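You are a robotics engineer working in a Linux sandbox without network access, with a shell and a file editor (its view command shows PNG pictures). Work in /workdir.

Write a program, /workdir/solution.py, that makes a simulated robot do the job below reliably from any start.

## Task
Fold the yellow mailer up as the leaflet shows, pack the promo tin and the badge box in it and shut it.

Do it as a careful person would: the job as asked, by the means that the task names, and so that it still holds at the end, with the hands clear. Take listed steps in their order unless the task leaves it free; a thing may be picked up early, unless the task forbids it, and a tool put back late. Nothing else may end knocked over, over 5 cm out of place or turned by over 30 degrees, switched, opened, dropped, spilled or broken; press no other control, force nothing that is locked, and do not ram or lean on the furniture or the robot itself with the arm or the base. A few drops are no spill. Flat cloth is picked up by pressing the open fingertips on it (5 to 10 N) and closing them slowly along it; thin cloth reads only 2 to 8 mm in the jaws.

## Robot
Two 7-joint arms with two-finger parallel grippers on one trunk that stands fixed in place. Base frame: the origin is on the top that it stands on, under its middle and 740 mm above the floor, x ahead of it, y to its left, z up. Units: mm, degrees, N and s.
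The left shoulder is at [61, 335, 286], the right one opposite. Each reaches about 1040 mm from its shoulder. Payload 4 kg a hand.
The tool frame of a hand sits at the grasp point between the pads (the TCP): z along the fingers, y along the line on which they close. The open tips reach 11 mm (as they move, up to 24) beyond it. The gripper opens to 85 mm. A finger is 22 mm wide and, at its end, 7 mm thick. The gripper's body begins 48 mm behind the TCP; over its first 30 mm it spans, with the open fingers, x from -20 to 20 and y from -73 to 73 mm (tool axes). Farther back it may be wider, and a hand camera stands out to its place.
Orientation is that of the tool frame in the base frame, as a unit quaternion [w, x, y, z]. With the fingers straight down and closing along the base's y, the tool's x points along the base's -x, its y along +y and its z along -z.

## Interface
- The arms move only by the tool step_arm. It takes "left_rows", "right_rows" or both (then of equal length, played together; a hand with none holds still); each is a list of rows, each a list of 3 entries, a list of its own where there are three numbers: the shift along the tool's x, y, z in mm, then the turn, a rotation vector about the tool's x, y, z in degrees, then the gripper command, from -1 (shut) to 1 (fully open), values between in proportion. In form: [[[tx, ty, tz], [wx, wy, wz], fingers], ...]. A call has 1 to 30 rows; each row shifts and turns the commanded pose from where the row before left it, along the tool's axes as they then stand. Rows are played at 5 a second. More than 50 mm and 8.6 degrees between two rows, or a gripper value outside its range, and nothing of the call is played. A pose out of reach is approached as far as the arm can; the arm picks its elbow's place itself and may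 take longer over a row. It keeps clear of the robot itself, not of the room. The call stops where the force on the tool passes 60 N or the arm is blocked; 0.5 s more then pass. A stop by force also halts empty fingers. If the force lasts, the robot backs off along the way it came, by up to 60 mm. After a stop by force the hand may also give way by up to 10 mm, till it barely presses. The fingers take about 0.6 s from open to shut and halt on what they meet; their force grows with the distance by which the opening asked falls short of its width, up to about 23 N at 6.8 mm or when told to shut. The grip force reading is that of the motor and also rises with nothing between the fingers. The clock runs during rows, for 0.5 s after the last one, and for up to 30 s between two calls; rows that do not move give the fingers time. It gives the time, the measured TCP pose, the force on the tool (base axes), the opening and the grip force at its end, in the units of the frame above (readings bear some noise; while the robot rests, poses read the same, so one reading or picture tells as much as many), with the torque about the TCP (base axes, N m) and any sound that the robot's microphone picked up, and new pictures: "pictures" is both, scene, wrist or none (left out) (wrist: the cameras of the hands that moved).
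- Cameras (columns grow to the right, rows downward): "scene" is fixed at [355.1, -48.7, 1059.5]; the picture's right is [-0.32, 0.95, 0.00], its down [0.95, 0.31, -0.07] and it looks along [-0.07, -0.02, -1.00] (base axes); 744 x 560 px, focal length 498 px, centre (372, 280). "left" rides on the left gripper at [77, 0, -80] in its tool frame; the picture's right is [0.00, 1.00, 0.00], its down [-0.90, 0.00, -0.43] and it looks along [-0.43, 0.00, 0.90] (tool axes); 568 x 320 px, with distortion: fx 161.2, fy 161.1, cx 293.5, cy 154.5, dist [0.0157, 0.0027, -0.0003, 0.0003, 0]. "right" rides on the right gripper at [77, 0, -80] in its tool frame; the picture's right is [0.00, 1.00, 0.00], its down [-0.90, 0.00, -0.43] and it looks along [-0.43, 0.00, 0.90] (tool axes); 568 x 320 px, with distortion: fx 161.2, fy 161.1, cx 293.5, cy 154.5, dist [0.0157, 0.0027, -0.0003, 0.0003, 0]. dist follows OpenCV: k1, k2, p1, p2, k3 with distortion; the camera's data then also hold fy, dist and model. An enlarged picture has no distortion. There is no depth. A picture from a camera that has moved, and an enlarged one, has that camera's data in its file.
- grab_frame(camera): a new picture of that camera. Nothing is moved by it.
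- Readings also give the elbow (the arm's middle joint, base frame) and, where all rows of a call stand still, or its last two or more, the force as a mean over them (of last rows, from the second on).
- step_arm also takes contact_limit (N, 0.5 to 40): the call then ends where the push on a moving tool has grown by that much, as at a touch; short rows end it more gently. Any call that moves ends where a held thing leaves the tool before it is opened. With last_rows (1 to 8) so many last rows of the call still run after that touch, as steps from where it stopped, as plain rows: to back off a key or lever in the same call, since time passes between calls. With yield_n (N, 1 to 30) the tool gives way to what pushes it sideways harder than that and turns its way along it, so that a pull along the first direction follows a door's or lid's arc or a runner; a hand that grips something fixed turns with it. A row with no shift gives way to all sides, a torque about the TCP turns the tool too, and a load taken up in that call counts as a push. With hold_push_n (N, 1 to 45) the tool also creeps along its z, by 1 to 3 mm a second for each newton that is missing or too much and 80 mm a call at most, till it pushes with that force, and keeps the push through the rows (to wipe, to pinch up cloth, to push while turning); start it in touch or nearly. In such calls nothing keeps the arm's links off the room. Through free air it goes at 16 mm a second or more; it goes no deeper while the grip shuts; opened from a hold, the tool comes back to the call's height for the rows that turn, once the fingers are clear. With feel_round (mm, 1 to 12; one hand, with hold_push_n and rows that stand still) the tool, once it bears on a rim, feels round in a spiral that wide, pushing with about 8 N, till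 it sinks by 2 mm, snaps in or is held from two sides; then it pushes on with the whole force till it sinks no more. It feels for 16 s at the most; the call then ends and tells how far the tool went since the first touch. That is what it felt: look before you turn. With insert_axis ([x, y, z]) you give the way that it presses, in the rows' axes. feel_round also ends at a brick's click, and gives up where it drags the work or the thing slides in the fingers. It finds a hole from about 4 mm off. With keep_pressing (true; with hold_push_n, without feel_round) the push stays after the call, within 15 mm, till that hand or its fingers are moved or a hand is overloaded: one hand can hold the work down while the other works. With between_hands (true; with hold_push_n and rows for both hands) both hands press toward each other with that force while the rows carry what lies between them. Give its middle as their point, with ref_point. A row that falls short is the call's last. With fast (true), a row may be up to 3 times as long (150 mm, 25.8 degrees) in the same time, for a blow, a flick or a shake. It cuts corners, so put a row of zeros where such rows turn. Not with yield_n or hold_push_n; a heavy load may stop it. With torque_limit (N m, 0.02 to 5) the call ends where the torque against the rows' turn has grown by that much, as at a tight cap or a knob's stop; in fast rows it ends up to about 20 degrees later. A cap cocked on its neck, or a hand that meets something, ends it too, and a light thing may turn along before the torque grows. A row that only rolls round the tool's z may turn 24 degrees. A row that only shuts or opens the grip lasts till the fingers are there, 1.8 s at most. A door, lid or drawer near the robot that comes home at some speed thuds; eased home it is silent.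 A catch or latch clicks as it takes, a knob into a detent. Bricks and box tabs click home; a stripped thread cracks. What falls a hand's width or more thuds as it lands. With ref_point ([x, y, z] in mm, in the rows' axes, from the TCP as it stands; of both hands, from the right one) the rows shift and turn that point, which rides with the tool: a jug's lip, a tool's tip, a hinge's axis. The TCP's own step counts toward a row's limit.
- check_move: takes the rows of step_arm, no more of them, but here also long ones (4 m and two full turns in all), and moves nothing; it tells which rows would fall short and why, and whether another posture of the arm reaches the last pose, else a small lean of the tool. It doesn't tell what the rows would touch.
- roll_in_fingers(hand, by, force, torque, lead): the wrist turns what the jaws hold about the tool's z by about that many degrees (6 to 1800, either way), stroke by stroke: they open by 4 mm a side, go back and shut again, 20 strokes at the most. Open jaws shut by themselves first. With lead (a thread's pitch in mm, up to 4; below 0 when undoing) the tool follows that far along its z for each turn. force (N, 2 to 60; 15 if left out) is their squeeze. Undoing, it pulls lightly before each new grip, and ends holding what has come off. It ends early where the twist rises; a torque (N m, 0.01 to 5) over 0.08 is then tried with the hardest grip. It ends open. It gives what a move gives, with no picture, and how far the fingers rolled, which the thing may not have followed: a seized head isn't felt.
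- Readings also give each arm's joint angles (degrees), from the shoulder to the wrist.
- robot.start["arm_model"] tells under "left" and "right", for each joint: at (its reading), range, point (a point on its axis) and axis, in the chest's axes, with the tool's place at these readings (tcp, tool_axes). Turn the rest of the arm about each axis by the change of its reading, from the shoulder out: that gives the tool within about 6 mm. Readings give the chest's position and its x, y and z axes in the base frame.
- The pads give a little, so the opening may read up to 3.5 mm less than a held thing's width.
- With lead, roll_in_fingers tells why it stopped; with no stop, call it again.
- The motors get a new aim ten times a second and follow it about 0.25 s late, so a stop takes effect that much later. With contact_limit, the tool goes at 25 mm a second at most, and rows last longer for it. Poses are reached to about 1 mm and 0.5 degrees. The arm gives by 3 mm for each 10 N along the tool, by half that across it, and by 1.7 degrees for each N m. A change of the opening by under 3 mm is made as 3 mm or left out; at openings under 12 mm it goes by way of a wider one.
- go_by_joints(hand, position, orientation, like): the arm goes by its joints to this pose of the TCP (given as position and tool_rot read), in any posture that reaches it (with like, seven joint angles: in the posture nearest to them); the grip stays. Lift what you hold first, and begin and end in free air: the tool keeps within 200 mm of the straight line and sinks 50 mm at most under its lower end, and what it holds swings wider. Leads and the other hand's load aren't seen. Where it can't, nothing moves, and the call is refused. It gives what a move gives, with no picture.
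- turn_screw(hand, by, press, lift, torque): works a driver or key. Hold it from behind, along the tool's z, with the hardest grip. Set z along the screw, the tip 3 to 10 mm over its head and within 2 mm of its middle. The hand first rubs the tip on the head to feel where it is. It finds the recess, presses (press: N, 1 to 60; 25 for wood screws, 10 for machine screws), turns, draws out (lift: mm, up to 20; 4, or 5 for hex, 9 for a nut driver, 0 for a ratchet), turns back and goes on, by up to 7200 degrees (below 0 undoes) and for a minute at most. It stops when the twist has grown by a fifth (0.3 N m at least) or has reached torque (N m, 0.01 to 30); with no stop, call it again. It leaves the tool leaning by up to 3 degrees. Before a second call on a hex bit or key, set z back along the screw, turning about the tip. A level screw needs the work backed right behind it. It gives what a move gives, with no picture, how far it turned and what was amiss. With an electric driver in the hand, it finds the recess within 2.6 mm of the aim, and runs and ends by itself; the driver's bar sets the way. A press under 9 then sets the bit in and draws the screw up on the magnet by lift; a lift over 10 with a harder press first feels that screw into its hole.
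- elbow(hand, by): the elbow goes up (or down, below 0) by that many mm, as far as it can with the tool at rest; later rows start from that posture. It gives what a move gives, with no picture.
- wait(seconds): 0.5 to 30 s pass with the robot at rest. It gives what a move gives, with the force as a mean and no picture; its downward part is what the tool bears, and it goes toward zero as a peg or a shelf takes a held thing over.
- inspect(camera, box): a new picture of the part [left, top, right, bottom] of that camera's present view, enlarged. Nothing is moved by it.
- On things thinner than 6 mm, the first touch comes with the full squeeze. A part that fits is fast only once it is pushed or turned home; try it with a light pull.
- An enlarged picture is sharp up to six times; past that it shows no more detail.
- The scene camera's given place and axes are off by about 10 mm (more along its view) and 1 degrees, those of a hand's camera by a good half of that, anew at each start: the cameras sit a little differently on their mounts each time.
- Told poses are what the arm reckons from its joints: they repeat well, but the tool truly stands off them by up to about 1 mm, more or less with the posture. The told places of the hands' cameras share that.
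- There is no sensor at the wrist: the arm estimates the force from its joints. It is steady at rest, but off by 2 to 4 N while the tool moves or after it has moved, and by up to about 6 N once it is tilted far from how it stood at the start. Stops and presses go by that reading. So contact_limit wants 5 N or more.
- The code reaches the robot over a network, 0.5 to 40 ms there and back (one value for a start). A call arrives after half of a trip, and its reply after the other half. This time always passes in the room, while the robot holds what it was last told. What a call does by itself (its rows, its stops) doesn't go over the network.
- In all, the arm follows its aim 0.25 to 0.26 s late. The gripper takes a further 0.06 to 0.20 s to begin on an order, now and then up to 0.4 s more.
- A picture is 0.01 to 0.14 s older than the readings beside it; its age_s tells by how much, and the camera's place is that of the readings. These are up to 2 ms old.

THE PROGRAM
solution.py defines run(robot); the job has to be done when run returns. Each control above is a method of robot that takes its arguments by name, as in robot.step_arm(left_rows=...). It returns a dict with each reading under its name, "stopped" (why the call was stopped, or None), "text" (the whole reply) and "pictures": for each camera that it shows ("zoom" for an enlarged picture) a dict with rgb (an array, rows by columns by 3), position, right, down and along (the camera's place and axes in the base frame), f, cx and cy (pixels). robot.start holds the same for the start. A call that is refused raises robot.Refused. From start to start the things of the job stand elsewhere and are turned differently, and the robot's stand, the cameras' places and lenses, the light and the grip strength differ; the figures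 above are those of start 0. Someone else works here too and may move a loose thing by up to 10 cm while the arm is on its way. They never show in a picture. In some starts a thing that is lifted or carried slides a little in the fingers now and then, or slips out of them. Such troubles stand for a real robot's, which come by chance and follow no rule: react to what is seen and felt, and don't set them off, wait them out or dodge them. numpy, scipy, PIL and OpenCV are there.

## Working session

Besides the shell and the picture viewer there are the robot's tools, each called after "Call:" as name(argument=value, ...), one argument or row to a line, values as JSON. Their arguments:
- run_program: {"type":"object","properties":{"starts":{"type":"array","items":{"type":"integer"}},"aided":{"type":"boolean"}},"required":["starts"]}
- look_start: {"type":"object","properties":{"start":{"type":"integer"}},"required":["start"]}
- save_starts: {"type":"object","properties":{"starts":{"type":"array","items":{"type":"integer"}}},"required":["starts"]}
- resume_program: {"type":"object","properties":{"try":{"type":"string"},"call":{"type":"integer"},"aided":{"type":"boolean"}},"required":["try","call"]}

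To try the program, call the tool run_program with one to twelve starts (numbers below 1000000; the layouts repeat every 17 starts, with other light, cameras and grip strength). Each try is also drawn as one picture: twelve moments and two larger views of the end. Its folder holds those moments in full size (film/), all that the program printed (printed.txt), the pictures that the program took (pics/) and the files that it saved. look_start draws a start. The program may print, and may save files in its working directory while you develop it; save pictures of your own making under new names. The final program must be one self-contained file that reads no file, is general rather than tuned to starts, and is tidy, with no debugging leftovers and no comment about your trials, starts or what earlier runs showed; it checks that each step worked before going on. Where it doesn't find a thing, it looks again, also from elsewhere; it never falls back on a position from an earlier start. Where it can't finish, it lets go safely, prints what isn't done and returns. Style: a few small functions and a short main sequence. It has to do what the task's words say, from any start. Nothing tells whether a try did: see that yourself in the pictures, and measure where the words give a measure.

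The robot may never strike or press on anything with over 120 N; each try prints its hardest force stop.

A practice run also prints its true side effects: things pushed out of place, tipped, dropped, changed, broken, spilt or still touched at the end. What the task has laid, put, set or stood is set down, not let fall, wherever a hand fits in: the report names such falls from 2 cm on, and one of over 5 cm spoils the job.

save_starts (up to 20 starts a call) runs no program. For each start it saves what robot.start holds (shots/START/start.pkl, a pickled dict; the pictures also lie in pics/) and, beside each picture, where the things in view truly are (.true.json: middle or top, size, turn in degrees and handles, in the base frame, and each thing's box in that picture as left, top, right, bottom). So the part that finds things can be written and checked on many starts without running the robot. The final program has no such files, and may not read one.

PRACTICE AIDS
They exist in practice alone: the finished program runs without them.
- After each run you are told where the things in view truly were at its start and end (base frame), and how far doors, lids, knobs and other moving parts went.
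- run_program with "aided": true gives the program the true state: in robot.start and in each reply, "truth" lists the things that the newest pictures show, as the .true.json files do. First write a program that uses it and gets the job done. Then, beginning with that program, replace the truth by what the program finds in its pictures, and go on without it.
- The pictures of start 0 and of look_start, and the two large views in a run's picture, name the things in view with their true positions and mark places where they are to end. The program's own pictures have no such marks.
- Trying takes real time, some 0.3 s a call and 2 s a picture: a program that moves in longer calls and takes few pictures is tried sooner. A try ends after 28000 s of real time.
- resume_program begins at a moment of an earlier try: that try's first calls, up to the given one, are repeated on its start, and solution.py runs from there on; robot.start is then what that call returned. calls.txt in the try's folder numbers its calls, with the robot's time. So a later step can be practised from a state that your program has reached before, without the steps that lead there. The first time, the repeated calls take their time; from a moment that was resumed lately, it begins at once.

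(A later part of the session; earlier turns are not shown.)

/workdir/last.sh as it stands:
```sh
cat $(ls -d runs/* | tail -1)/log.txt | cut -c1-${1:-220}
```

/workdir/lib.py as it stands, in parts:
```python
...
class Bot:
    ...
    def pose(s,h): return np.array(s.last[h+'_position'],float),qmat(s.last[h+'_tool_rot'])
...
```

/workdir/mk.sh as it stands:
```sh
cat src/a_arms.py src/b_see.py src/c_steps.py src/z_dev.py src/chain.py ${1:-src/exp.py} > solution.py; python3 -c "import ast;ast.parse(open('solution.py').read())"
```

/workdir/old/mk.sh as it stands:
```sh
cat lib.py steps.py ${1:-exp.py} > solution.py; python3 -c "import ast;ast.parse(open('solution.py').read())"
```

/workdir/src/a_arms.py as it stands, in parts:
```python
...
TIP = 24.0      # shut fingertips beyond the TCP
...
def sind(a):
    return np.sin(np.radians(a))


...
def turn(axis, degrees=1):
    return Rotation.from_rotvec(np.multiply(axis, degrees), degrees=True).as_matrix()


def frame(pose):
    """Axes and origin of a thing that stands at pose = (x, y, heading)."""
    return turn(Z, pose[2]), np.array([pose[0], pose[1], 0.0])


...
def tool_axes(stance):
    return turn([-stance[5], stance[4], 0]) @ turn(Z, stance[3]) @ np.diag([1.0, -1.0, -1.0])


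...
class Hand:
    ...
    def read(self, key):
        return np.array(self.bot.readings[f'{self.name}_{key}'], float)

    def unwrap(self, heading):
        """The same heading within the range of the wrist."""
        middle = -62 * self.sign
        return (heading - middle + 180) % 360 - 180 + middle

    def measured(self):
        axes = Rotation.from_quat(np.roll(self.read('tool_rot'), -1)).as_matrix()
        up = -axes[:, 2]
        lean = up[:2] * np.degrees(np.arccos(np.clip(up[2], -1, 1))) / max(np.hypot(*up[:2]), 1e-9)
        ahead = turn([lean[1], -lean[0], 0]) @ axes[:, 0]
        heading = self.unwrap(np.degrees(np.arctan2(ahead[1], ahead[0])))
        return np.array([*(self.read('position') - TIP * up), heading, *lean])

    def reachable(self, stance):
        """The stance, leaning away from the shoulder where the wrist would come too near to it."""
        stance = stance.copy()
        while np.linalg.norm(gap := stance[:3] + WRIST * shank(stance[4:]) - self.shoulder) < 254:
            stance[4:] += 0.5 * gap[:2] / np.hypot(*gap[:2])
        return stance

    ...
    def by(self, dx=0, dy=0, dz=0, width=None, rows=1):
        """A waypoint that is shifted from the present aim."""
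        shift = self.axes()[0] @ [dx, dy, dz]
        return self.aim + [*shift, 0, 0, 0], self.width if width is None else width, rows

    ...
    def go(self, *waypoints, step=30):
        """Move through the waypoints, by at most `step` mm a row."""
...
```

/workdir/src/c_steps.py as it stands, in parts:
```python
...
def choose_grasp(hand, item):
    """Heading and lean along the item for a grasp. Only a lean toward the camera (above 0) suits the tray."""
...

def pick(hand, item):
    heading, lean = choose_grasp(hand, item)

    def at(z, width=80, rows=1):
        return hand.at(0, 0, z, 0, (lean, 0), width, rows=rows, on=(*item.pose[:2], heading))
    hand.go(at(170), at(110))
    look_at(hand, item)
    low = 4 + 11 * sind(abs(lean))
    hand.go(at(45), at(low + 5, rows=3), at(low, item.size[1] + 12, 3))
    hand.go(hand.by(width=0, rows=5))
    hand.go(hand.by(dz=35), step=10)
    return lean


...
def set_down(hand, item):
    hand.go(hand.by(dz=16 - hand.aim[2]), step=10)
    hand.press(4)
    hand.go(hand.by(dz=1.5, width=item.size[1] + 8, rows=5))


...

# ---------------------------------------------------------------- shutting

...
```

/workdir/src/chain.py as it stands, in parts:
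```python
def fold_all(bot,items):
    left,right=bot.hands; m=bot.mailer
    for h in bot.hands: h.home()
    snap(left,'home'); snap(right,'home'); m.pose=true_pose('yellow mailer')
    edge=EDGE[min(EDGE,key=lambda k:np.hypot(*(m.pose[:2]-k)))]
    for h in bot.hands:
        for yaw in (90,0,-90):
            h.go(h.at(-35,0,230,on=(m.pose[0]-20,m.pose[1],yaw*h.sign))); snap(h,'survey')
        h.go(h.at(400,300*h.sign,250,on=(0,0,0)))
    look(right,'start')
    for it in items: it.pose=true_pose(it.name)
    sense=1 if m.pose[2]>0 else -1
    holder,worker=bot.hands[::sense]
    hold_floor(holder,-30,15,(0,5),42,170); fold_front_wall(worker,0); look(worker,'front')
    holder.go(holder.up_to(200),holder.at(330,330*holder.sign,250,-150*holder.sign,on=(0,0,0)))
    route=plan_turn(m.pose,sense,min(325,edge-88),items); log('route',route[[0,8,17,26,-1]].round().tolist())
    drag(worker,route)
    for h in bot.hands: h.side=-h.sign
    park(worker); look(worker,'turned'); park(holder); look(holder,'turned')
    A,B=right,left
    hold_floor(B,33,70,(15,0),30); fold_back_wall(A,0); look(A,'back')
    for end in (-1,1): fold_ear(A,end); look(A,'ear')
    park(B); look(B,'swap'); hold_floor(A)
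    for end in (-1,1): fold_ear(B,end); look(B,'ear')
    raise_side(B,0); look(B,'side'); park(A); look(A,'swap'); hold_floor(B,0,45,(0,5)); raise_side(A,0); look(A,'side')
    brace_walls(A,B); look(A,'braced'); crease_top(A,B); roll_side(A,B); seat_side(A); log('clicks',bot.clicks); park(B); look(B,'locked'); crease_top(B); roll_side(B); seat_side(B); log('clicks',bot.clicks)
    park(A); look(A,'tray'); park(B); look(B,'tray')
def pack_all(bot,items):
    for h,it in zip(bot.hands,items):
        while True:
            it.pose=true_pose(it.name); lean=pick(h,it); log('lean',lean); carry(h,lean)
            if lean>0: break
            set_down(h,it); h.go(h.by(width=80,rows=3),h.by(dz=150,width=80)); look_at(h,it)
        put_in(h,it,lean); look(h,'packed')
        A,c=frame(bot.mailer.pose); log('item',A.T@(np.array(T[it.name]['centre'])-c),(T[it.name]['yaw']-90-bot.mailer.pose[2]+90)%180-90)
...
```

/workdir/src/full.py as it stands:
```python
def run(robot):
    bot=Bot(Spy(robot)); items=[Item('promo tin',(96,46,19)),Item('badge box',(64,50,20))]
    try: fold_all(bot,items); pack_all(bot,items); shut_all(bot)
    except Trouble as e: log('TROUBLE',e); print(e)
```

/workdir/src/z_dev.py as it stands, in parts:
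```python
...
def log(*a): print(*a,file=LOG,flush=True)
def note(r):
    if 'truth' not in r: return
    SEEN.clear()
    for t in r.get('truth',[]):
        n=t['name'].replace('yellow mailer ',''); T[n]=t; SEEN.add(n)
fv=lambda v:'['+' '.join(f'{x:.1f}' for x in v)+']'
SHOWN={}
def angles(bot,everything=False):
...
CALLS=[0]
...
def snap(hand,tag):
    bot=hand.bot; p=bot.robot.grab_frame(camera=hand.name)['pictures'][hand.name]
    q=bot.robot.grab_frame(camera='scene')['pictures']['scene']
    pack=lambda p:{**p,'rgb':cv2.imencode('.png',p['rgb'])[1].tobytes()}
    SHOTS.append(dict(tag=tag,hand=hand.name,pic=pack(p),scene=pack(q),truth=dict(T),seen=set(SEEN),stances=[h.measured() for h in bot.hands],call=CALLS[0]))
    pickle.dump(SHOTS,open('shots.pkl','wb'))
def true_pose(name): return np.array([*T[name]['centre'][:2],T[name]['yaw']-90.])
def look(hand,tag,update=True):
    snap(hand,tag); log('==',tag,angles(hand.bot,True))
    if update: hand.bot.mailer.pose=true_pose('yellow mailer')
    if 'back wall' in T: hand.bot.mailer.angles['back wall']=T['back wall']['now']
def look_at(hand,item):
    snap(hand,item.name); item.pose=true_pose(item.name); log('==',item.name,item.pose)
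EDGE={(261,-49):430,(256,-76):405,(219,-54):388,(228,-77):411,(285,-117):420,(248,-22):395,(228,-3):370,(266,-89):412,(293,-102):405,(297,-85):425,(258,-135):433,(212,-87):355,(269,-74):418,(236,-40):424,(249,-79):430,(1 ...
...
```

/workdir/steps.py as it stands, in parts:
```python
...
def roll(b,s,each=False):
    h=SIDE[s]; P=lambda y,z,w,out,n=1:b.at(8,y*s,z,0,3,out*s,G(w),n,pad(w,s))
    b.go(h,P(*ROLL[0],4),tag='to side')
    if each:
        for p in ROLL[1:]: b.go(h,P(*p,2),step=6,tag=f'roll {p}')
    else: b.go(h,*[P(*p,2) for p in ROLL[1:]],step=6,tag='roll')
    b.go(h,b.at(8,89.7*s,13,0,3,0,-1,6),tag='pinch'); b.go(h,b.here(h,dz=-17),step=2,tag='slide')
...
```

Call:
resume_program(
  try="042_start3",
  call=239,
  aided=true,
)

```text
start 3: the program ran to its end; ended at 553 s after 70 calls; force stops 1, the hardest at 67 N; side effects: promo tin is still touched; picture: runs/043_start3/film.png
truly, at the start (base frame, mm): yellow mailer middle [228.0, -77.0, 2.0], turned 103.0 degrees; promo tin middle [152.0, 239.0, 10.0], turned -137.0 degrees; yellow mailer inside top [224.0, -78.0, 3.0], turned 103.0 degrees; badge box middle [205.0, -372.0, 10.0], turned -47.0 degrees; yellow mailer right front ear middle [288.0, 57.0, 2.0], turned to -0.0 degrees (shut 90.0, open 0.0); yellow mailer front wall middle [316.0, -56.0, 2.0], turned to 0.0 degrees (shut 90.0, open 0.0); yellow mailer left front ear middle [342.0, -169.0, 2.0], turned to -0.0 degrees (shut 90.0, open 0.0); yellow mailer right outer wall middle [199.0, 45.0, 2.0], turned to -0.0 degrees (shut 90.0, open 0.0); yellow mailer right wall top middle [191.0, 79.0, 2.0], turned to 0.0 degrees (shut 90.0, open 0.0); yellow mailer right inner wall middle [183.0, 112.0,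 2.0], turned to 0.0 degrees (shut 90.0, open 0.0); yellow mailer left inner wall middle [273.0, -266.0, 2.0], turned to 0.0 degrees (shut 90.0, open 0.0); yellow mailer left outer wall middle [257.0, -198.0, 2.0], turned to -0.0 degrees (shut 90.0, open 0.0); yellow mailer left wall top middle [265.0, -232.0, 2.0], turned to 0.0 degrees (shut 90.0, open 0.0); yellow mailer right back ear middle [114.0, 15.0, 2.0], turned to 0.0 degrees (shut 90.0, open 0.0); yellow mailer back wall middle [140.0, -98.0, 2.0], turned to -0.0 degrees (shut 90.0, open 0.0)
truly, at the end (base frame, mm): yellow mailer middle [331.0, -4.0, 2.0], turned -88.0 degrees; promo tin middle [328.0, -8.0, 12.0], turned 84.0 degrees; yellow mailer inside top [335.0, -4.0, 3.0], turned -88.0 degrees; badge box middle [328.0, -59.0, 13.0], turned 84.0 degrees; yellow mailer front wall middle [272.0, -6.0, 33.0], turned to 89.5 degrees (shut 90.0, open 0.0); yellow mailer back wall middle [390.0, -2.0, 33.0], turned to 89.4 degrees (shut 90.0, open 0.0); yellow mailer left inner wall middle [328.0, 82.0, 33.0], turned to 86.2 degrees (shut 90.0, open 0.0); yellow mailer left front ear middle [295.0, 85.0, 32.0], turned to 89.5 degrees (shut 90.0, open 0.0); yellow mailer left wall top middle [328.0, 86.0, 64.0], turned to 93.1 degrees (shut 90.0, open 0.0); yellow mailer left outer wall middle [328.0, 89.0, 33.0], turned to 89.6 degrees (shut 90.0, open 0.0); yellow mailer right inner wall middle [334.0, -90.0, 33.0], turned to 86.3 degrees (shut 90.0, open 0.0); yellow mailer right front ear middle [301.0, -95.0, 32.0], turned to 89.5 degrees (shut 90.0, open 0.0); yellow mailer right wall top middle [334.0, -94.0, 64.0], turned to 93.0 degrees (shut 90.0, open 0.0); yellow mailer right outer wall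 middle [334.0, -98.0, 33.0], turned to 89.6 degrees (shut 90.0, open 0.0); yellow mailer left back ear middle [361.0, 87.0, 32.0], turned to 89.5 degrees (shut 90.0, open 0.0); yellow mailer lid middle [392.0, -2.0, 122.0], turned to -0.8 degrees (shut 90.0, open 0.0)
truly, parts that move: yellow mailer right front ear turns from 90 (shut) to 0 (open) degrees: -0 at the start, -0 to 172 on the way, 89.5 at the end; yellow mailer front wall turns from 90 (shut) to 0 (open) degrees: 0 at the start, 0 to 115.5 on the way, 89.5 at the end; yellow mailer left front ear turns from 90 (shut) to 0 (open) degrees: -0 at the start, -0 to 171.7 on the way, 89.5 at the end; yellow mailer right outer wall turns from 90 (shut) to 0 (open) degrees: -0 at the start, -0.1 to 101.9 on the way, 89.6 at the end; yellow mailer right wall top turns from 90 (shut) to 0 (open) degrees: 0 at the start, -0.1 to 94.2 on the way, 93 at the end; yellow mailer right inner wall turns from 90 (shut) to 0 (open) degrees: 0 at the start, 0 to 110.8 on the way, 86.3 at the end; yellow mailer left inner wall turns from 90 (shut) to 0 (open) degrees: 0 at the start, 0 to 106.4 on the way, 86.2 at the end; yellow mailer left outer wall turns from 90 (shut) to 0 (open) degrees: -0 at the start, -0.1 to 104.7 on the way, 89.6 at the end
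the left hand did not get there: stopped in row 3 (left hand): the force on the tool passed its limit at 67 N (the readings are from after the stop); the commanded pose is now the measured one
```

```bash
cd /workdir && sh last.sh 170
```

```text
#2 pick+5 L[170.7 268.7 100.2] F[0.2 -0.5 2.1] w80.0   lfe=90 low=90 lwt=93 rfe=90 riw=86 row=90 rwt=93
== promo tin [ 152.  239. -227.]
#5 pick+8 L[168.6 267.5 4.7] F[0.3 0.2 -0.4] w58.1   liw=86
#6 pick+9 L[168.7 267.8 4.9] F[0.7 -0.3 1.4] w46.0   
#7 pick+10 L[169.2 267.5 40.0] F[-0.5 0.9 -0.5] w46.0   
lean 24
#9 carry+4 L[20.1 230.1 41.7] F[-0.8 1.1 -2.6] w46.0   fw=89
#10 put_in+6 L[-3.4 19.7 83.4] F[-0.6 1.0 -1.6] w46.0   bw=89
#11 set_down+1 L[-3.5 19.3 13.3] F[-0.3 2.1 0.1] w46.0   
#18 set_down+2 L[-3.9 19.1 7.7] F[0.2 1.4 3.4] w46.0  bear True 
#19 set_down+3 L[-3.6 19.3 6.7] F[0.1 0.8 -1.2] w53.8   
#20 put_in+8 L[-2.8 50.0 17.4] F[-0.9 -1.2 1.2] w57.7   M[-4,-18,2|0|0]
#21 put_in+9 L[18.0 0.7 104.0] F[-0.1 1.1 -2.0] w57.3   M[-3,-18,2|0|0]
#22 put_in+10 L[-19.3 219.6 198.6] F[-0.8 -0.2 1.2]   M[-3,-18,2|0|0]
== packed lfe=90 liw=86 low=90 lwt=93 rbe=90 riw=86 row=90 rwt=93 M[-3,-18,2|0|0]
item [ -1.97657673 -27.94804366  13.        ] -4.0
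#25 pick+5 R[142.5 367.9 101.0] F[-0.1 -0.1 1.0] w80.0   
== badge box [ 205. -372. -137.]
#28 pick+8 R[140.7 366.7 4.9] F[0.7 0.2 -0.8] w62.0   
#29 pick+9 R[140.1 366.3 4.7] F[0.4 -0.1 0.7] w49.1   
#30 pick+10 R[140.1 366.4 39.7] F[0.2 1.0 -1.8] w49.1   
lean -28
#31 carry+4 R[21.0 229.2 41.9] F[-1.9 0.7 -1.3] w49.1   
#32 set_down+1 R[21.3 229.5 15.4] F[-0.8 0.6 -0.9] w49.1   
#42 set_down+2 R[20.8 230.0 4.9] F[-0.3 0.0 2.2] w49.1  bear True 
#43 set_down+3 R[21.1 229.8 5.2] F[-1.1 1.5 -0.8] w58.5   
#44 pack_all+5 R[19.8 229.6 156.8] F[-1.3 -0.1 -2.0] w80.3   
== badge box [ 320. -234. -178.]
#48 pick+5 R[21.2 229.9 99.2] F[-0.1 -0.6 0.2] w80.3   lbe=90
== badge box [ 320. -234. -178.]
#51 pick+8 R[20.2 230.3 1.1] F[-0.3 1.2 -0.6] w62.4   
#52 pick+9 R[20.2 230.3 1.2] F[-0.3 1.2 -0.5] w49.1   
#53 pick+10 R[19.7 230.1 36.2] F[-0.3 0.5 -2.6] w49.1   
lean 12
#55 carry+4 R[19.3 228.4 42.1] F[-0.7 -0.9 -1.2] w49.1   
#56 put_in+6 R[-2.4 17.8 84.4] F[1.0 -0.3 -1.5] w49.1   
#57 set_down+1 R[-2.1 17.8 21.2] F[1.1 2.8 13.7] w49.5   
#60 set_down+2 R[-2.7 17.3 20.8] F[1.8 3.4 19.1] w49.9  bear True 
#61 set_down+3 R[-3.0 16.2 18.5] F[-0.0 -0.8 7.7] w60.1   
#62 put_in+8 R[-1.4 45.2 19.1] F[1.5 -2.5 4.8] w63.6   
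#63 put_in+9 R[19.8 -0.5 104.7] F[-0.7 0.1 -1.4] w60.5   
#64 put_in+10 R[-19.8 218.8 199.8] F[-1.0 -0.6 -1.5]   
== packed lbe=90 lfe=90 liw=86 low=90 lwt=93 rbe=90 row=90 rwt=93
item [ 4.9176448 54.861797  13.       ] -8.0
#67 park+2 L[-19.4 220.4 198.8] F[-0.6 -0.1 -0.4]   
#68 park+2 R[-19.8 218.2 199.3] F[-0.3 -0.4 -0.4]   
#69 hold_middle+1 L[14.7 0.9 24.8] F[4.6 10.2 44.0]   
   ! stopped in row 3 (left hand): the force on the tool passed its limit at 67 N (the readings are from after the stop); the 
#70 hold_middle+2 L[15.1 1.0 25.3] F[0.1 2.8 5.6]  TROUBLE 
TROUBLE the left hand did not get there: stopped in row 3 (left hand): the force on the tool passed its limit at 67 N (the readings are from after the stop); the commande
```

```bash
cd /workdir && python3 - <<'EOF'
s=open('src/c_steps.py').read()
a=s.index('def pick('); b=s.index('# ---------------------------------------------------------------- shutting')
s=s[:a]+'''def holding(hand, pose, height, lean, width=0, roll=0, rows=1):
    """The waypoint for a grasp of an item at that pose and height, rolled about its length."""
    axes, origin = frame(pose)
    axes = axes @ turn(X, roll)
    tip = origin + height * Z + (1 + 11 * sind(abs(lean))) * axes[:, 2]
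    return hand.stance(tip, axes @ tool_axes([0, 0, 0, 0, lean, 0])), width, rows


def pick(hand, item):
    heading, lean = choose_grasp(hand, item)

    def at(height, width=80, rows=1):
        return holding(hand, (*item.pose[:2], heading), height, lean, width, rows=rows)
    hand.go(at(170), at(100))
    look_at(hand, item)
    hand.go(at(35), at(0, rows=3), at(0, item.size[1] + 12, 3), at(0, 0, 4))
    hand.go(at(30, 0), step=10)
    return lean


def beside_tray(hand, y=230, x=20):
    return hand.at(x, y, 0)[0][[0, 1, 3]]


def carry(hand, lean):
    """Bring what the hand holds, low over the table, to the side of the tray."""
    start = hand.aim[[0, 1, 3]]
    way = [start + (beside_tray(hand) - start) * [min(1, 3 * k), min(1, 3 * k), k] for k in np.linspace(0, 1, 19)[1:]]
    hand.go(*[holding(hand, pose, 30, lean) for pose in way], step=15)


def set_aside(hand, lean):
    hand.go(*[holding(hand, beside_tray(hand), height, lean, width, rows=4) for height, width in ((0.5, 0), (0.5, 80), (150, 80))])


def put_in(hand, item, lean):
    """Set the item down by the side wall, inner edge first: upright, the open hand would not fit there."""
    half = item.size[1] / 2

    def at(y, height, width=0, roll=18, rows=1, x=-3):
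        return holding(hand, beside_tray(hand, y, x), height, lean, width, roll * hand.side, rows)
    y, low, wide = 69 - half, 3.5 + half * sind(18), 2 * half + 12
    hand.go(at(160, 50, roll=0, x=20), at(150, 78, roll=0, x=20), at(y - 23, 84, x=15), at(y - 23, 82), step=12)
    hand.go(at(y, low), step=6)
    hand.go(at(y, low, wide, rows=5), at(y - 23, 82, wide, rows=6))
    hand.go(at(30, 130, wide, 0, x=30), hand.at(-20, 220, 200))


'''+s[b:]
open('src/c_steps.py','w').write(s)
s=open('src/a_arms.py').read()
a=s.index('    def measured(self):'); b=s.index('    def reachable(')
s=s[:a]+'''    def stance(self, tip, axes):
        up = -axes[:, 2]
        lean = up[:2] * np.degrees(np.arccos(np.clip(up[2], -1, 1))) / max(np.hypot(*up[:2]), 1e-9)
        ahead = turn([lean[1], -lean[0], 0]) @ axes[:, 0]
        return np.array([*tip, self.unwrap(np.degrees(np.arctan2(ahead[1], ahead[0]))), *lean])

    def measured(self):
        axes = Rotation.from_quat(np.roll(self.read('tool_rot'), -1)).as_matrix()
        return self.stance(self.read('position') + TIP * axes[:, 2], axes)

'''+s[b:]
open('src/a_arms.py','w').write(s)
s=open('src/chain.py').read()
s=s.replace("set_down(h,it); h.go(h.by(width=80,rows=3),h.by(dz=150,width=80)); look_at(h,it)","set_aside(h,lean); look_at(h,it)")
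open('src/chain.py','w').write(s)
EOF
sh mk.sh
```

```text
(no output)
```

Call:
resume_program(
  try="042_start3",
  call=239,
  aided=true,
)

```text
start 3: the program ran to its end; ended at 658 s after 97 calls; force stops 0; side effects: none; picture: runs/044_start3/film.png
truly, at the start (base frame, mm): yellow mailer middle [228.0, -77.0, 2.0], turned 103.0 degrees; promo tin middle [152.0, 239.0, 10.0], turned -137.0 degrees; yellow mailer inside top [224.0, -78.0, 3.0], turned 103.0 degrees; badge box middle [205.0, -372.0, 10.0], turned -47.0 degrees; yellow mailer right front ear middle [288.0, 57.0, 2.0], turned to -0.0 degrees (shut 90.0, open 0.0); yellow mailer front wall middle [316.0, -56.0, 2.0], turned to 0.0 degrees (shut 90.0, open 0.0); yellow mailer left front ear middle [342.0, -169.0, 2.0], turned to -0.0 degrees (shut 90.0, open 0.0); yellow mailer right outer wall middle [199.0, 45.0, 2.0], turned to -0.0 degrees (shut 90.0, open 0.0); yellow mailer right wall top middle [191.0, 79.0, 2.0], turned to 0.0 degrees (shut 90.0, open 0.0); yellow mailer right inner wall middle [183.0, 112.0, 2.0], turned to 0.0 degrees (shut 90.0, open 0.0); yellow mailer left inner wall middle [273.0, -266.0, 2.0], turned to 0.0 degrees (shut 90.0, open 0.0); yellow mailer left outer wall middle [257.0, -198.0, 2.0], turned to -0.0 degrees (shut 90.0, open 0.0); yellow mailer left wall top middle [265.0, -232.0, 2.0], turned to 0.0 degrees (shut 90.0, open 0.0); yellow mailer right back ear middle [114.0, 15.0, 2.0], turned to 0.0 degrees (shut 90.0, open 0.0); yellow mailer back wall middle [140.0, -98.0, 2.0], turned to -0.0 degrees (shut 90.0, open 0.0)
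truly, at the end (base frame, mm): yellow mailer right wall top middle [332.0, -111.0, 64.0], turned to 92.3 degrees (shut 90.0, open 0.0); yellow mailer left wall top middle [325.0, 69.0, 64.0], turned to 92.7 degrees (shut 90.0, open 0.0); yellow mailer right outer wall middle [332.0, -114.0, 33.0], turned to 89.6 degrees (shut 90.0, open 0.0); yellow mailer left outer wall middle [325.0, 73.0, 33.0], turned to 89.6 degrees (shut 90.0, open 0.0); yellow mailer right lid wing middle [332.0, -102.0, 39.0], turned to 91.7 degrees (shut 90.0, open 0.0); yellow mailer left lid wing middle [326.0, 61.0, 39.0], turned to 91.3 degrees (shut 90.0, open 0.0); yellow mailer right inner wall middle [332.0, -107.0, 33.0], turned to 87.0 degrees (shut 90.0, open 0.0); yellow mailer left inner wall middle [325.0, 66.0, 33.0], turned to 86.7 degrees (shut 90.0, open 0.0); yellow mailer lid middle [329.0, -21.0, 62.0], turned to 91.1 degrees (shut 90.0, open 0.0); yellow mailer back wall middle [387.0, -18.0, 33.0], turned to 91.2 degrees (shut 90.0, open 0.0); green patch lead middle [293.0, 390.0, 3.0]; yellow mailer tuck flap middle [272.0, -23.0, 32.0], turned to 88.5 degrees (shut 90.0, open 0.0); yellow mailer front wall middle [269.0, -23.0, 33.0], turned to 89.2 degrees (shut 90.0, open 0.0); green patch plug middle [184.0, 369.0, 7.0], turned 90.0 degrees; green patch plug middle [184.0, 411.0, 7.0], turned 90.0 degrees; red patch lead middle [301.0, 490.0, 3.0]
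truly, parts that move: yellow mailer right front ear turns from 90 (shut) to 0 (open) degrees: -0 at the start, -0 to 89.5 on the way, 89.5 at the end; yellow mailer front wall turns from 90 (shut) to 0 (open) degrees: 0 at the start, 0 to 89.6 on the way, 89.2 at the end; yellow mailer left front ear turns from 90 (shut) to 0 (open) degrees: -0 at the start, -0 to 89.5 on the way, 89.5 at the end; yellow mailer right outer wall turns from 90 (shut) to 0 (open) degrees: -0 at the start, -0 to 89.6 on the way, 89.6 at the end; yellow mailer right wall top turns from 90 (shut) to 0 (open) degrees: 0 at the start, 0 to 93.1 on the way, 92.3 at the end; yellow mailer right inner wall turns from 90 (shut) to 0 (open) degrees: 0 at the start, 0 to 87 on the way, 87 at the end; yellow mailer left inner wall turns from 90 (shut) to 0 (open) degrees: 0 at the start, 0 to 86.7 on the way, 86.7 at the end; yellow mailer left outer wall turns from 90 (shut) to 0 (open) degrees: -0 at the start, -0 to 90.4 on the way, 89.6 at the end
```

```bash
cd /workdir && sh last.sh 170
```

```text
#2 pick+5 L[167.0 266.0 106.1] F[-0.7 0.4 2.2] w80.0   lfe=90 lwt=93 rbe=90 rfe=90 riw=86 row=90 rwt=93
== promo tin [ 152.  239. -227.]
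#5 pick+7 L[166.7 266.7 5.5] F[0.4 -0.5 2.4] w46.0   liw=86 low=90
#6 pick+8 L[167.5 266.8 35.7] F[0.6 -0.9 -0.7] w46.0   
lean 24
#8 carry+4 L[20.0 230.5 34.9] F[-0.9 0.2 -1.1] w46.0   fw=89 lbe=90
#9 put_in+7 L[-3.6 21.5 85.1] F[-0.9 1.5 -1.4] w46.0   bw=89
#10 put_in+8 L[-5.1 44.4 15.3] F[-1.9 -0.6 2.4] w46.0   
#11 put_in+9 L[-4.4 21.8 85.4] F[-0.6 1.6 -1.1] w58.1   
#12 put_in+10 L[-20.1 218.9 199.0] F[-0.7 -1.7 0.8]   
== packed lbe=90 lfe=90 liw=86 low=90 lwt=93 rbe=90 riw=86 row=90 rwt=93
item [ -4.53375034 -43.8684979   13.        ] -1.0
#15 pick+5 R[136.0 347.0 106.6] F[0.5 0.3 0.1] w80.7   
== badge box [ 205. -372. -137.]
#18 pick+7 R[135.0 346.9 6.8] F[-0.1 0.1 0.6] w49.1   
#19 pick+8 R[135.4 347.5 36.4] F[0.5 0.6 -1.6] w49.1   
lean -28
#20 carry+4 R[20.2 229.1 36.1] F[-0.3 -0.2 -1.8] w49.1   
#21 set_aside+1 R[20.1 229.1 156.6] F[-1.5 -0.7 -2.2] w80.3   
== badge box [ 316. -252. -178.]
#25 pick+5 R[20.1 229.3 102.8] F[-1.1 0.7 0.5] w80.3   
== badge box [ 316. -252. -178.]
#28 pick+7 R[20.2 230.0 2.7] F[0.5 0.7 -0.3] w49.1   
#29 pick+8 R[20.5 230.1 32.8] F[0.4 0.2 -2.5] w49.1   
lean 12
#31 carry+4 R[20.1 228.7 32.8] F[0.3 -0.4 -1.8] w49.1   
#32 put_in+7 R[-3.4 18.3 83.8] F[1.6 0.0 -0.9] w49.1   
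#33 put_in+8 R[-2.7 41.6 13.4] F[0.3 -1.3 1.0] w49.1   
#34 put_in+9 R[-2.3 19.1 84.5] F[-0.1 0.0 -1.5] w62.4   
#35 put_in+10 R[-19.2 218.8 199.4] F[-0.1 -0.9 -1.5]   
== packed lbe=90 lfe=90 liw=86 low=90 lwt=93 rbe=90 riw=86 row=90 rwt=93
item [-2.49688495 43.11340355 13.        ] 0.0
#38 park+2 L[-20.3 218.8 199.0] F[-0.4 -1.4 0.7]   
#39 park+2 R[-19.4 218.7 199.4] F[-0.0 -1.0 -1.4]   
#40 hold_middle+1 L[12.0 -0.2 6.1] F[-0.2 0.8 -0.7]   
#43 hold_middle+2 L[12.1 -0.3 5.2] F[0.3 3.9 32.6]  bear True 
#45 fold_tuck+4 R[-58.2 47.7 220.4] F[-1.3 2.2 -1.5] w3.1 (32)  
#47 fold_tuck+5 R[-23.5 48.2 199.4] F[-1.3 -0.1 0.9] w3.1 (32)  tf=60
#48 fold_tuck+6 R[-22.4 158.4 199.4] F[-2.3 0.8 -2.8] w24.2 (32)  
== tuck bw=90 fw=90 lfe=90 liw=86 low=90 lwt=93 rbe=90 rfe=90 riw=86 row=90 rwt=93
#51 fold_wing+4 R[-77.8 118.6 120.5] F[-1.9 2.7 -2.5] (32)  
#52 fold_wing+5 R[-30.9 51.1 120.8] F[0.5 4.8 -2.2] (32)  rlw=143
#53 fold_wing+6 R[-19.7 118.9 120.2] F[-1.6 0.4 -2.2] (32)  rlw=72
#54 fold_wing+9 R[-57.4 43.8 120.7] F[0.5 6.3 -1.2] w8.6 (32)  rlw=172
#55 fold_wing+10 R[-48.6 165.8 120.3] F[-1.0 -0.1 -1.7] w50.7 (32)  rlw=92
== wing bw=90 fw=90 low=90 lwt=93 rbe=90 rfe=90 riw=87 rlw=92 row=90 rwt=93
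#58 shut_all+3 R[70.4 228.8 148.5] F[-0.9 -0.8 -0.7] (32)  
#59 leave_middle+1 L[69.3 199.4 129.3] F[-1.5 -0.6 -0.5]   tf=55
#60 hold_middle+1 R[14.7 -1.1 6.8] F[-0.9 0.5 0.5]   
#63 hold_middle+2 R[14.7 -1.2 5.0] F[1.6 4.0 34.6]  bear True 
#64 fold_wing+4 L[-79.6 118.8 121.7] F[-0.2 2.9 -1.0] (34)  
#65 fold_wing+5 L[-32.6 51.0 121.1] F[1.9 2.5 -2.0] (34)  llw=146 lid=-3
#66 fold_wing+6 L[-21.6 119.6 121.8] F[-0.7 0.8 -1.0] (34)  llw=73
#67 fold_wing+9 L[-58.9 44.1 121.0] F[2.1 6.2 -2.0] w8.6 (34)  llw=172
#68 fold_wing+10 L[-51.0 166.2 120.9] F[0.2 0.6 -1.5] w50.7 (34)  llw=91
== wing bw=89 fw=90 llw=91 low=90 lwt=93 riw=87 rlw=92 row=90 rwt=93 tf=55
#71 hold_rim+2 L[3.2 88.5 79.7] F[0.1 2.2 -1.1] (34)  
#74 hold_rim+3 L[3.3 87.8 77.1] F[-1.8 3.0 22.7] (34) bear True 
#75 leave_middle+1 R[71.0 197.9 128.2] F[-0.7 -1.3 -1.4] (23)  
#77 lower_lid+13 R[-30.8 -1.5 148.3] F[-0.0 -0.6 -0.5] w85.0 (23)  
#78 lower_lid+14 R[52.8 -1.3 131.6] F[-2.2 -0.3 2.0] w85.0 (23)  lid=46
#79 lower_lid+15 R[24.1 -1.6 72.1] F[0.3 0.9 4.0] w59.7 (23)  lid=70 tf=104
#80 lower_lid+18 R[64.5 -1.5 54.9] F[-1.4 -1.2 3.1] w76.0 (23)  lid=90 tf=90
#86 lower_lid+19 R[61.4 -1.5 50.1] F[-2.3 1.1 8.5] w78.0 (23) bear True 
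#87 lower_lid+20 R[64.6 -1.3 56.6] F[-0.5 0.0 -1.6] w75.7 (23)  
#88 lower_lid+21 R[64.5 -1.1 147.8] F[1.1 -0.7 -1.3] w75.7 (23)  
#89 shut_all+4 L[1.9 88.4 80.8] F[-0.9 1.7 -2.3]   
#90 shut_all+4 L[2.6 168.4 111.1] F[-0.2 -0.4 -1.6]   
#92 park+2 R[-19.4 219.1 199.4] F[1.0 -0.8 -1.0]   
== shut bw=91 fw=89 lfe=90 liw=87 llw=91 low=90 lwt=93 lid=91 rlw=92 row=90 rwt=92 tf=88
#95 park+2 L[-21.3 218.5 199.3] F[-1.6 -0.4 0.0]   
== shut bw=91 fw=89 lfe=90 liw=87 llw=91 low=90 lwt=93 lid=91 riw=87 rlw=92 row=90 rwt=92 tf=88
```

```bash
cd /workdir && python3 - <<'EOF'
s=open('src/z_dev.py').read()
s=s.replace("""    q=bot.robot.grab_frame(camera='scene')['pictures']['scene']
""","").replace("scene=pack(q),","").replace("call=CALLS[0]))","call=CALLS[0],tool=(hand.read('position'),hand.read('tool_rot')),width=hand.read('width')))")
s=s.replace("""n=t['name'].replace('yellow mailer ',''); T[n]=t; SEEN.add(n)""","""n=t['name'].replace('yellow mailer ','')
        if n in T and n in('yellow mailer','promo tin','badge box') and np.linalg.norm(np.subtract(t['centre'],T[n]['centre']))>12 and abs(t['centre'][2]-T[n]['centre'][2])<3 and t['centre'][2]<15: log('   JUMP',n,T[n]['centre'],T[n]['yaw'],'->',t['centre'],t['yaw'])
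        T[n]=t; SEEN.add(n)""")
s=s.replace("""    snap(hand,item.name); item.pose=true_pose(item.name); log('==',item.name,item.pose)""","""    snap(hand,item.name); item.pose=true_pose(item.name); log('==',item.name,item.pose)""")
open('src/z_dev.py','w').write(s)
s=open('src/chain.py').read()
a=s.index("    snap(left,'home')"); b=s.index("    look(right,'start')")
s=s[:a]+'''    for h in bot.hands:
        for x,y,yaw in ((260,30,-90),(270,0,0),(250,250,90)):
            h.go(h.at(0,0,240,on=(x,y*h.sign-40,yaw*h.sign))); snap(h,'survey')
        h.go(h.at(400,300*h.sign,250,on=(0,0,0)))
    m.pose=true_pose('yellow mailer')
    t0=[t for t in bot.robot.start['truth'] if t['name']=='yellow mailer']; p0=np.array(t0[0]['centre'][:2]) if t0 else m.pose[:2]
    edge=EDGE[min(EDGE,key=lambda k:np.hypot(*(p0-k)))]
'''+s[b:]
s=s.replace("log('lean',lean); carry(h,lean)","log('lean',lean); snap(h,'held'); carry(h,lean); snap(h,'held')")
open('src/chain.py','w').write(s)
EOF
sh mk.sh src/full.py
```

```text
(no output)
```

Call:
run_program(
  starts=[17,25,28,30],
  aided=true,
)

```text
start 17: the program ran to its end; ended at 469 s after 222 calls; force stops 0; side effects: mailer left dust is still touched; picture: runs/045_start17/film.png
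truly, at the start (base frame, mm): yellow mailer middle [261.0, -49.0, 2.0], turned 74.0 degrees; promo tin middle [220.0, 252.0, 10.0], turned -65.0 degrees; yellow mailer inside top [257.0, -48.0, 3.0], turned 74.0 degrees; badge box middle [319.0, -318.0, 10.0], turned 88.0 degrees; yellow mailer right front ear middle [379.0, 38.0, 2.0], turned to -0.0 degrees (shut 90.0, open 0.0); yellow mailer right inner wall middle [315.0, 137.0, 2.0], turned to 0.0 degrees (shut 90.0, open 0.0); yellow mailer right wall top middle [305.0, 105.0, 2.0], turned to 0.0 degrees (shut 90.0, open 0.0); yellow mailer right outer wall middle [296.0, 71.0, 2.0], turned to -0.0 degrees (shut 90.0, open 0.0); yellow mailer left front ear middle [315.0, -185.0, 2.0], turned to -0.0 degrees (shut 90.0, open 0.0); yellow mailer front wall middle [348.0, -74.0, 2.0], turned to 0.0 degrees (shut 90.0, open 0.0); yellow mailer right back ear middle [207.0, 87.0, 2.0], turned to 0.0 degrees (shut 90.0, open 0.0); yellow mailer left wall top middle [217.0, -203.0, 2.0], turned to 0.0 degrees (shut 90.0, open 0.0); yellow mailer left outer wall middle [226.0, -169.0, 2.0], turned to -0.0 degrees (shut 90.0, open 0.0); yellow mailer left inner wall middle [207.0, -236.0, 2.0], turned to 0.0 degrees (shut 90.0, open 0.0); yellow mailer back wall middle [174.0, -24.0, 2.0], turned to -0.0 degrees (shut 90.0, open 0.0); green patch lead middle [293.0, 390.0, 3.0]
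truly, at the end (base frame, mm): yellow mailer middle [264.0, -144.0, 25.0], turned -55.0 degrees; promo tin middle [322.0, 52.0, 10.0], turned 84.0 degrees; yellow mailer inside top [267.0, -142.0, 25.0], turned -55.0 degrees; badge box middle [319.0, -318.0, 10.0], turned 88.0 degrees; yellow mailer right lid wing middle [375.0, -190.0, 127.0], turned to -1.1 degrees (shut 90.0, open 0.0); yellow mailer left lid wing middle [252.0, -19.0, 117.0], turned to 7.0 degrees (shut 90.0, open 0.0); yellow mailer tuck flap middle [298.0, -110.0, 205.0], turned to 1.4 degrees (shut 90.0, open 0.0); yellow mailer right wall top middle [331.0, -204.0, 88.0], turned to 93.2 degrees (shut 90.0, open 0.0); yellow mailer left wall top middle [228.0, -56.0, 80.0], turned to 92.9 degrees (shut 90.0, open 0.0); yellow mailer left outer wall middle [218.0, -60.0, 51.0], turned to 89.6 degrees (shut 90.0, open 0.0); yellow mailer left inner wall middle [222.0, -66.0, 51.0], turned to 86.4 degrees (shut 90.0, open 0.0); yellow mailer back wall middle [317.0, -106.0, 35.0], turned to 90.8 degrees (shut 90.0, open 0.0); yellow mailer lid middle [314.0, -104.0, 121.0], turned to 29.7 degrees (shut 90.0, open 0.0); yellow mailer right outer wall middle [325.0, -214.0, 59.0], turned to 89.6 degrees (shut 90.0, open 0.0); yellow mailer right inner wall middle [321.0, -208.0, 59.0], turned to 86.2 degrees (shut 90.0, open 0.0); yellow mailer front wall middle [225.0, -168.0, 74.0], turned to 90.3 degrees (shut 90.0, open 0.0)
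truly, parts that move: yellow mailer right front ear turns from 90 (shut) to 0 (open) degrees: -0 at the start, -0 to 170.3 on the way, 89.5 at the end; yellow mailer right inner wall turns from 90 (shut) to 0 (open) degrees: 0 at the start, 0 to 110.9 on the way, 86.2 at the end; yellow mailer right wall top turns from 90 (shut) to 0 (open) degrees: 0 at the start, -0.4 to 94.3 on the way, 93.2 at the end; yellow mailer right outer wall turns from 90 (shut) to 0 (open) degrees: -0 at the start, -0.1 to 104.1 on the way, 89.6 at the end; yellow mailer left front ear turns from 90 (shut) to 0 (open) degrees: -0 at the start, -0 to 171.9 on the way, 89.5 at the end; yellow mailer front wall turns from 90 (shut) to 0 (open) degrees: 0 at the start, 0 to 116.2 on the way, 90.3 at the end; yellow mailer right back ear turns from 90 (shut) to 0 (open) degrees: 0 at the start, 0 to 163.4 on the way, 89.5 at the end; yellow mailer left wall top turns from 90 (shut) to 0 (open) degrees: 0 at the start, 0 to 94.1 on the way, 92.9 at the end
the left hand did not get there: out of reach

start 25: the program ran to its end; ended at 58 s after 23 calls; force stops 0; side effects: mailer is still touched; picture: runs/045_start25/film.png
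truly, at the start (base frame, mm): yellow mailer middle [293.0, -102.0, 2.0], turned 115.0 degrees; promo tin middle [41.0, 164.0, 10.0], turned 179.0 degrees; yellow mailer inside top [289.0, -103.0, 3.0], turned 115.0 degrees; badge box middle [287.0, -382.0, 10.0], turned 43.0 degrees; yellow mailer front wall middle [375.0, -63.0, 2.0], turned to 0.0 degrees (shut 90.0, open 0.0); yellow mailer left inner wall middle [375.0, -277.0, 2.0], turned to 0.0 degrees (shut 90.0, open 0.0); yellow mailer left front ear middle [423.0, -169.0, 2.0], turned to -0.0 degrees (shut 90.0, open 0.0); yellow mailer left wall top middle [361.0, -246.0, 2.0], turned to 0.0 degrees (shut 90.0, open 0.0); yellow mailer right front ear middle [324.0, 41.0, 2.0], turned to -0.0 degrees (shut 90.0, open 0.0); yellow mailer left outer wall middle [346.0, -215.0, 2.0], turned to -0.0 degrees (shut 90.0, open 0.0); yellow mailer left back ear middle [261.0, -245.0, 2.0], turned to 0.0 degrees (shut 90.0, open 0.0)
truly, at the end (base frame, mm): yellow mailer middle [293.0, -102.0, 2.0], turned 115.0 degrees; promo tin middle [41.0, 164.0, 10.0], turned 179.0 degrees; yellow mailer inside top [289.0, -103.0, 3.0], turned 115.0 degrees; badge box middle [287.0, -382.0, 10.0], turned 43.0 degrees; yellow mailer back wall middle [211.0, -140.0, 2.0], turned to 0.0 degrees (shut 90.0, open 0.0); yellow mailer right outer wall middle [240.0, 11.0, 2.0], turned to 0.0 degrees (shut 90.0, open 0.0); yellow mailer right back ear middle [163.0, -34.0, 2.0], turned to 0.0 degrees (shut 90.0, open 0.0); yellow mailer front wall middle [375.0, -63.0, 2.0], turned to -0.0 degrees (shut 90.0, open 0.0); yellow mailer left outer wall middle [346.0, -215.0, 2.0], turned to 0.0 degrees (shut 90.0, open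 0.0); yellow mailer left back ear middle [262.0, -245.0, 2.0], turned to 0.0 degrees (shut 90.0, open 0.0); yellow mailer right wall top middle [225.0, 43.0, 2.0], turned to -0.0 degrees (shut 90.0, open 0.0); yellow mailer lid middle [130.0, -178.0, 2.0], turned to -0.0 degrees (shut 90.0, open 0.0); yellow mailer right front ear middle [324.0, 41.0, 2.0], turned to 0.0 degrees (shut 90.0, open 0.0); yellow mailer left front ear middle [423.0, -169.0, 2.0], turned to 0.0 degrees (shut 90.0, open 0.0); yellow mailer left wall top middle [361.0, -246.0, 2.0], turned to -0.0 degrees (shut 90.0, open 0.0); yellow mailer right lid wing middle [85.0, -83.0, 2.0], turned to 0.0 degrees (shut 90.0, open 0.0)
truly, parts that move: yellow mailer front wall turns from 90 (shut) to 0 (open) degrees: 0 at the start, 0 to 0 on the way, -0 at the end; yellow mailer left inner wall turns from 90 (shut) to 0 (open) degrees: 0 at the start, 0 to 0 on the way, 0 at the end; yellow mailer left front ear turns from 90 (shut) to 0 (open) degrees: -0 at the start, -0 to -0 on the way, 0 at the end; yellow mailer left wall top turns from 90 (shut) to 0 (open) degrees: 0 at the start, 0 to 0 on the way, -0 at the end; yellow mailer right front ear turns from 90 (shut) to 0 (open) degrees: -0 at the start, -0 to -0 on the way, 0 at the end; yellow mailer left outer wall turns from 90 (shut) to 0 (open) degrees: -0 at the start, -0 to -0 on the way, 0 at the end; yellow mailer left back ear turns from 90 (shut) to 0 (open) degrees: 0 at the start, 0 to 0 on the way, 0 at the end; yellow mailer right inner wall turns from 90 (shut) to 0 (open) degrees: 0 at the start, 0 to 0 on the way, 0 at the end
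the left hand found nothing to press on

start 28: the program crashed; ended at 155 s after 68 calls; force stops 0; side effects: mailer is still touched; picture: runs/045_start28/film.png
truly, at the start (base frame, mm): yellow mailer middle [212.0, -87.0, 2.0], turned 120.0 degrees; promo tin middle [250.0, 265.0, 10.0], turned 152.0 degrees; yellow mailer inside top [209.0, -89.0, 3.0], turned 120.0 degrees; badge box middle [204.0, -335.0, 10.0], turned -37.0 degrees; yellow mailer left front ear middle [348.0, -143.0, 2.0], turned to -0.0 degrees (shut 90.0, open 0.0); yellow mailer left inner wall middle [309.0, -255.0, 2.0], turned to 0.0 degrees (shut 90.0, open 0.0); yellow mailer front wall middle [291.0, -42.0, 2.0], turned to 0.0 degrees (shut 90.0, open 0.0); yellow mailer left wall top middle [292.0, -226.0, 2.0], turned to 0.0 degrees (shut 90.0, open 0.0)
truly, at the end (base frame, mm): yellow mailer middle [278.0, -63.0, 2.0], turned -88.0 degrees; promo tin middle [250.0, 265.0, 10.0], turned 152.0 degrees; yellow mailer inside top [282.0, -63.0, 3.0], turned -88.0 degrees; badge box middle [204.0, -335.0, 10.0], turned -37.0 degrees; yellow mailer left front ear middle [198.0, 50.0, 26.0], turned to -0.0 degrees (shut 90.0, open 0.0); yellow mailer left outer wall middle [274.0, 61.0, 2.0], turned to 0.2 degrees (shut 90.0, open 0.0); yellow mailer front wall middle [202.0, -66.0, 27.0], turned to 55.4 degrees (shut 90.0, open 0.0); yellow mailer left wall top middle [273.0, 96.0, 2.0], turned to -0.0 degrees (shut 90.0, open 0.0); yellow mailer left back ear middle [357.0, 56.0, 21.0], turned to 0.3 degrees (shut 90.0, open 0.0); yellow mailer left inner wall middle [272.0, 131.0, 2.0], turned to -0.0 degrees (shut 90.0, open 0.0); yellow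 mailer back wall middle [362.0, -61.0, 21.0], turned to 38.8 degrees (shut 90.0, open 0.0); yellow mailer right front ear middle [206.0, -182.0, 26.0], turned to 0.0 degrees (shut 90.0, open 0.0); yellow mailer right back ear middle [348.0, -154.0, 41.0], turned to 82.6 degrees (shut 90.0, open 0.0); yellow mailer right outer wall middle [283.0, -188.0, 2.0], turned to 0.2 degrees (shut 90.0, open 0.0); yellow mailer left lid wing middle [428.0, 47.0, 78.0], turned to 0.1 degrees (shut 90.0, open 0.0); yellow mailer lid middle [431.0, -58.0, 77.0], turned to 0.2 degrees (shut 90.0, open 0.0)
truly, parts that move: yellow mailer left front ear turns from 90 (shut) to 0 (open) degrees: -0 at the start, -0 to -0 on the way, -0 at the end; yellow mailer left inner wall turns from 90 (shut) to 0 (open) degrees: 0 at the start, 0 to 0 on the way, -0 at the end; yellow mailer front wall turns from 90 (shut) to 0 (open) degrees: 0 at the start, 0 to 112 on the way, 55.4 at the end; yellow mailer left wall top turns from 90 (shut) to 0 (open) degrees: 0 at the start, 0 to 0 on the way, -0 at the end; yellow mailer right front ear turns from 90 (shut) to 0 (open) degrees: -0 at the start, -0 to -0 on the way, 0 at the end; yellow mailer right inner wall turns from 90 (shut) to 0 (open) degrees: 0 at the start, 0 to 0 on the way, -0 at the end; yellow mailer right wall top turns from 90 (shut) to 0 (open) degrees: 0 at the start, 0 to 0 on the way, -0 at the end; yellow mailer left outer wall turns from 90 (shut) to 0 (open) degrees: -0 at the start, -0 to 0.3 on the way, 0.2 at the end
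Traceback (most recent call last):
  File "solution.py", line 682, in run
    try: fold_all(bot,items); pack_all(bot,items); shut_all(bot)
         ~~~~~~~~^^^^^^^^^^^
  File "solution.py", line 661, in fold_all
    for end in (-1,1): fold_ear(A,end); look(A,'ear')
                       ~~~~~~~~^^^^^^^
  File "solution.py", line 342, in fold_ear
    hand.go(at(122, 175, 80, 20), at(122, 170, 8, 20), at(*sweep[0]))
    ~~~~~~~^^^^^^^^^^^^^^^^^^^^^^^^^^^^^^^^^^^^^^^^^^^^^^^^^^^^^^^^^^
  File "solution.py", line 607, in wrapped
    try: r=orig(h,*a,**k)
           ~~~~^^^^^^^^^^
  File "solution.py", line 128, in go
    track = track[self.bot.play(self, track[:30]):]
                  ~~~~~~~~~~~~~^^^^^^^^^^^^^^^^^^
  File "solution.py", line 189, in play
    reply = self.robot.step_arm(**rows)
  File "solution.py", line 598, in f
    r=getattr(s.r,n)(**k); CALLS[0]+=1; note(r)
Refused: row 6 steps farther than a row can; nothing moved

start 30: the program ran to its end; ended at 372 s after 183 calls; force stops 0; side effects: mailer left front ear is still touched; mailer left back ear is still touched; mailer right side is still touched; mailer right inner is still touched; picture: runs/045_start30/film.png
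truly, at the start (base frame, mm): yellow mailer middle [236.0, -40.0, 2.0], turned 53.0 degrees; promo tin middle [274.0, 258.0, 10.0], turned -28.0 degrees; yellow mailer inside top [233.0, -37.0, 3.0], turned 53.0 degrees; badge box middle [259.0, -360.0, 10.0], turned 158.0 degrees; yellow mailer right front ear middle [377.0, -1.0, 2.0], turned to -0.0 degrees (shut 90.0, open 0.0); yellow mailer right inner wall middle [353.0, 115.0, 2.0], turned to 0.0 degrees (shut 90.0, open 0.0); yellow mailer right wall top middle [333.0, 87.0, 2.0], turned to 0.0 degrees (shut 90.0, open 0.0); yellow mailer right outer wall middle [312.0, 60.0, 2.0], turned to -0.0 degrees (shut 90.0, open 0.0); yellow mailer right back ear middle [235.0, 107.0, 2.0], turned to 0.0 degrees (shut 90.0, open 0.0); yellow mailer front wall middle [307.0, -94.0, 2.0], turned to 0.0 degrees (shut 90.0, open 0.0); yellow mailer back wall middle [164.0, 15.0, 2.0], turned to -0.0 degrees (shut 90.0, open 0.0); yellow mailer right lid wing middle [156.0, 153.0, 2.0], turned to 0.0 degrees (shut 90.0, open 0.0); yellow mailer left front ear middle [236.0, -186.0, 2.0], turned to -0.0 degrees (shut 90.0, open 0.0); green patch lead middle [293.0, 390.0, 3.0]; yellow mailer lid middle [93.0, 69.0, 2.0], turned to -0.0 degrees (shut 90.0, open 0.0); yellow mailer left outer wall middle [160.0, -139.0, 2.0], turned to -0.0 degrees (shut 90.0, open 0.0)
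truly, at the end (base frame, mm): yellow mailer middle [339.0, -50.0, 10.0], turned -87.0 degrees; promo tin middle [274.0, 258.0, 10.0], turned -28.0 degrees; yellow mailer inside top [343.0, -49.0, 12.0], turned -87.0 degrees; badge box middle [259.0, -360.0, 10.0], turned 158.0 degrees; yellow mailer right wall top middle [343.0, -133.0, 83.0], turned to 67.7 degrees (shut 90.0, open 0.0); yellow mailer right inner wall middle [343.0, -133.0, 53.0], turned to 112.2 degrees (shut 90.0, open 0.0); yellow mailer right outer wall middle [343.0, -140.0, 51.0], turned to 90.0 degrees (shut 90.0, open 0.0); yellow mailer right front ear middle [308.0, -138.0, 51.0], turned to 89.6 degrees (shut 90.0, open 0.0); yellow mailer right back ear middle [380.0, -134.0, 52.0], turned to 89.6 degrees (shut 90.0, open 0.0); yellow mailer left front ear middle [299.0, 40.0, 34.0], turned to 91.8 degrees (shut 90.0, open 0.0); yellow mailer left back ear middle [371.0, 44.0, 35.0], turned to 91.6 degrees (shut 90.0, open 0.0); yellow mailer left outer wall middle [332.0, 70.0, 17.0], turned to 35.6 degrees (shut 90.0, open 0.0); yellow mailer left wall top middle [331.0, 100.0, 35.0], turned to 6.8 degrees (shut 90.0, open 0.0); yellow mailer left inner wall middle [330.0, 118.0, 64.0], turned to 23.6 degrees (shut 90.0, open 0.0); yellow mailer left lid wing middle [408.0, 70.0, 120.0], turned to -1.3 degrees (shut 90.0, open 0.0); yellow mailer front wall middle [277.0, -50.0, 41.0], turned to 85.7 degrees (shut 90.0, open 0.0)
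truly, parts that move: yellow mailer right front ear turns from 90 (shut) to 0 (open) degrees: -0 at the start, -0 to 170.4 on the way, 89.6 at the end; yellow mailer right inner wall turns from 90 (shut) to 0 (open) degrees: 0 at the start, 0 to 119.5 on the way, 112.2 at the end; yellow mailer right wall top turns from 90 (shut) to 0 (open) degrees: 0 at the start, 0 to 69.4 on the way, 67.7 at the end; yellow mailer right outer wall turns from 90 (shut) to 0 (open) degrees: -0 at the start, -0.1 to 90.4 on the way, 90 at the end; yellow mailer right back ear turns from 90 (shut) to 0 (open) degrees: 0 at the start, 0 to 161.9 on the way, 89.6 at the end; yellow mailer front wall turns from 90 (shut) to 0 (open) degrees: 0 at the start, 0 to 115.5 on the way, 85.7 at the end; yellow mailer back wall turns from 90 (shut) to 0 (open) degrees: -0 at the start, -0.2 to 106.9 on the way, 91.7 at the end; yellow mailer right lid wing turns from 90 (shut) to 0 (open) degrees: 0 at the start, -3.4 to 0.1 on the way, -2.7 at the end
the right hand found nothing to press on
```

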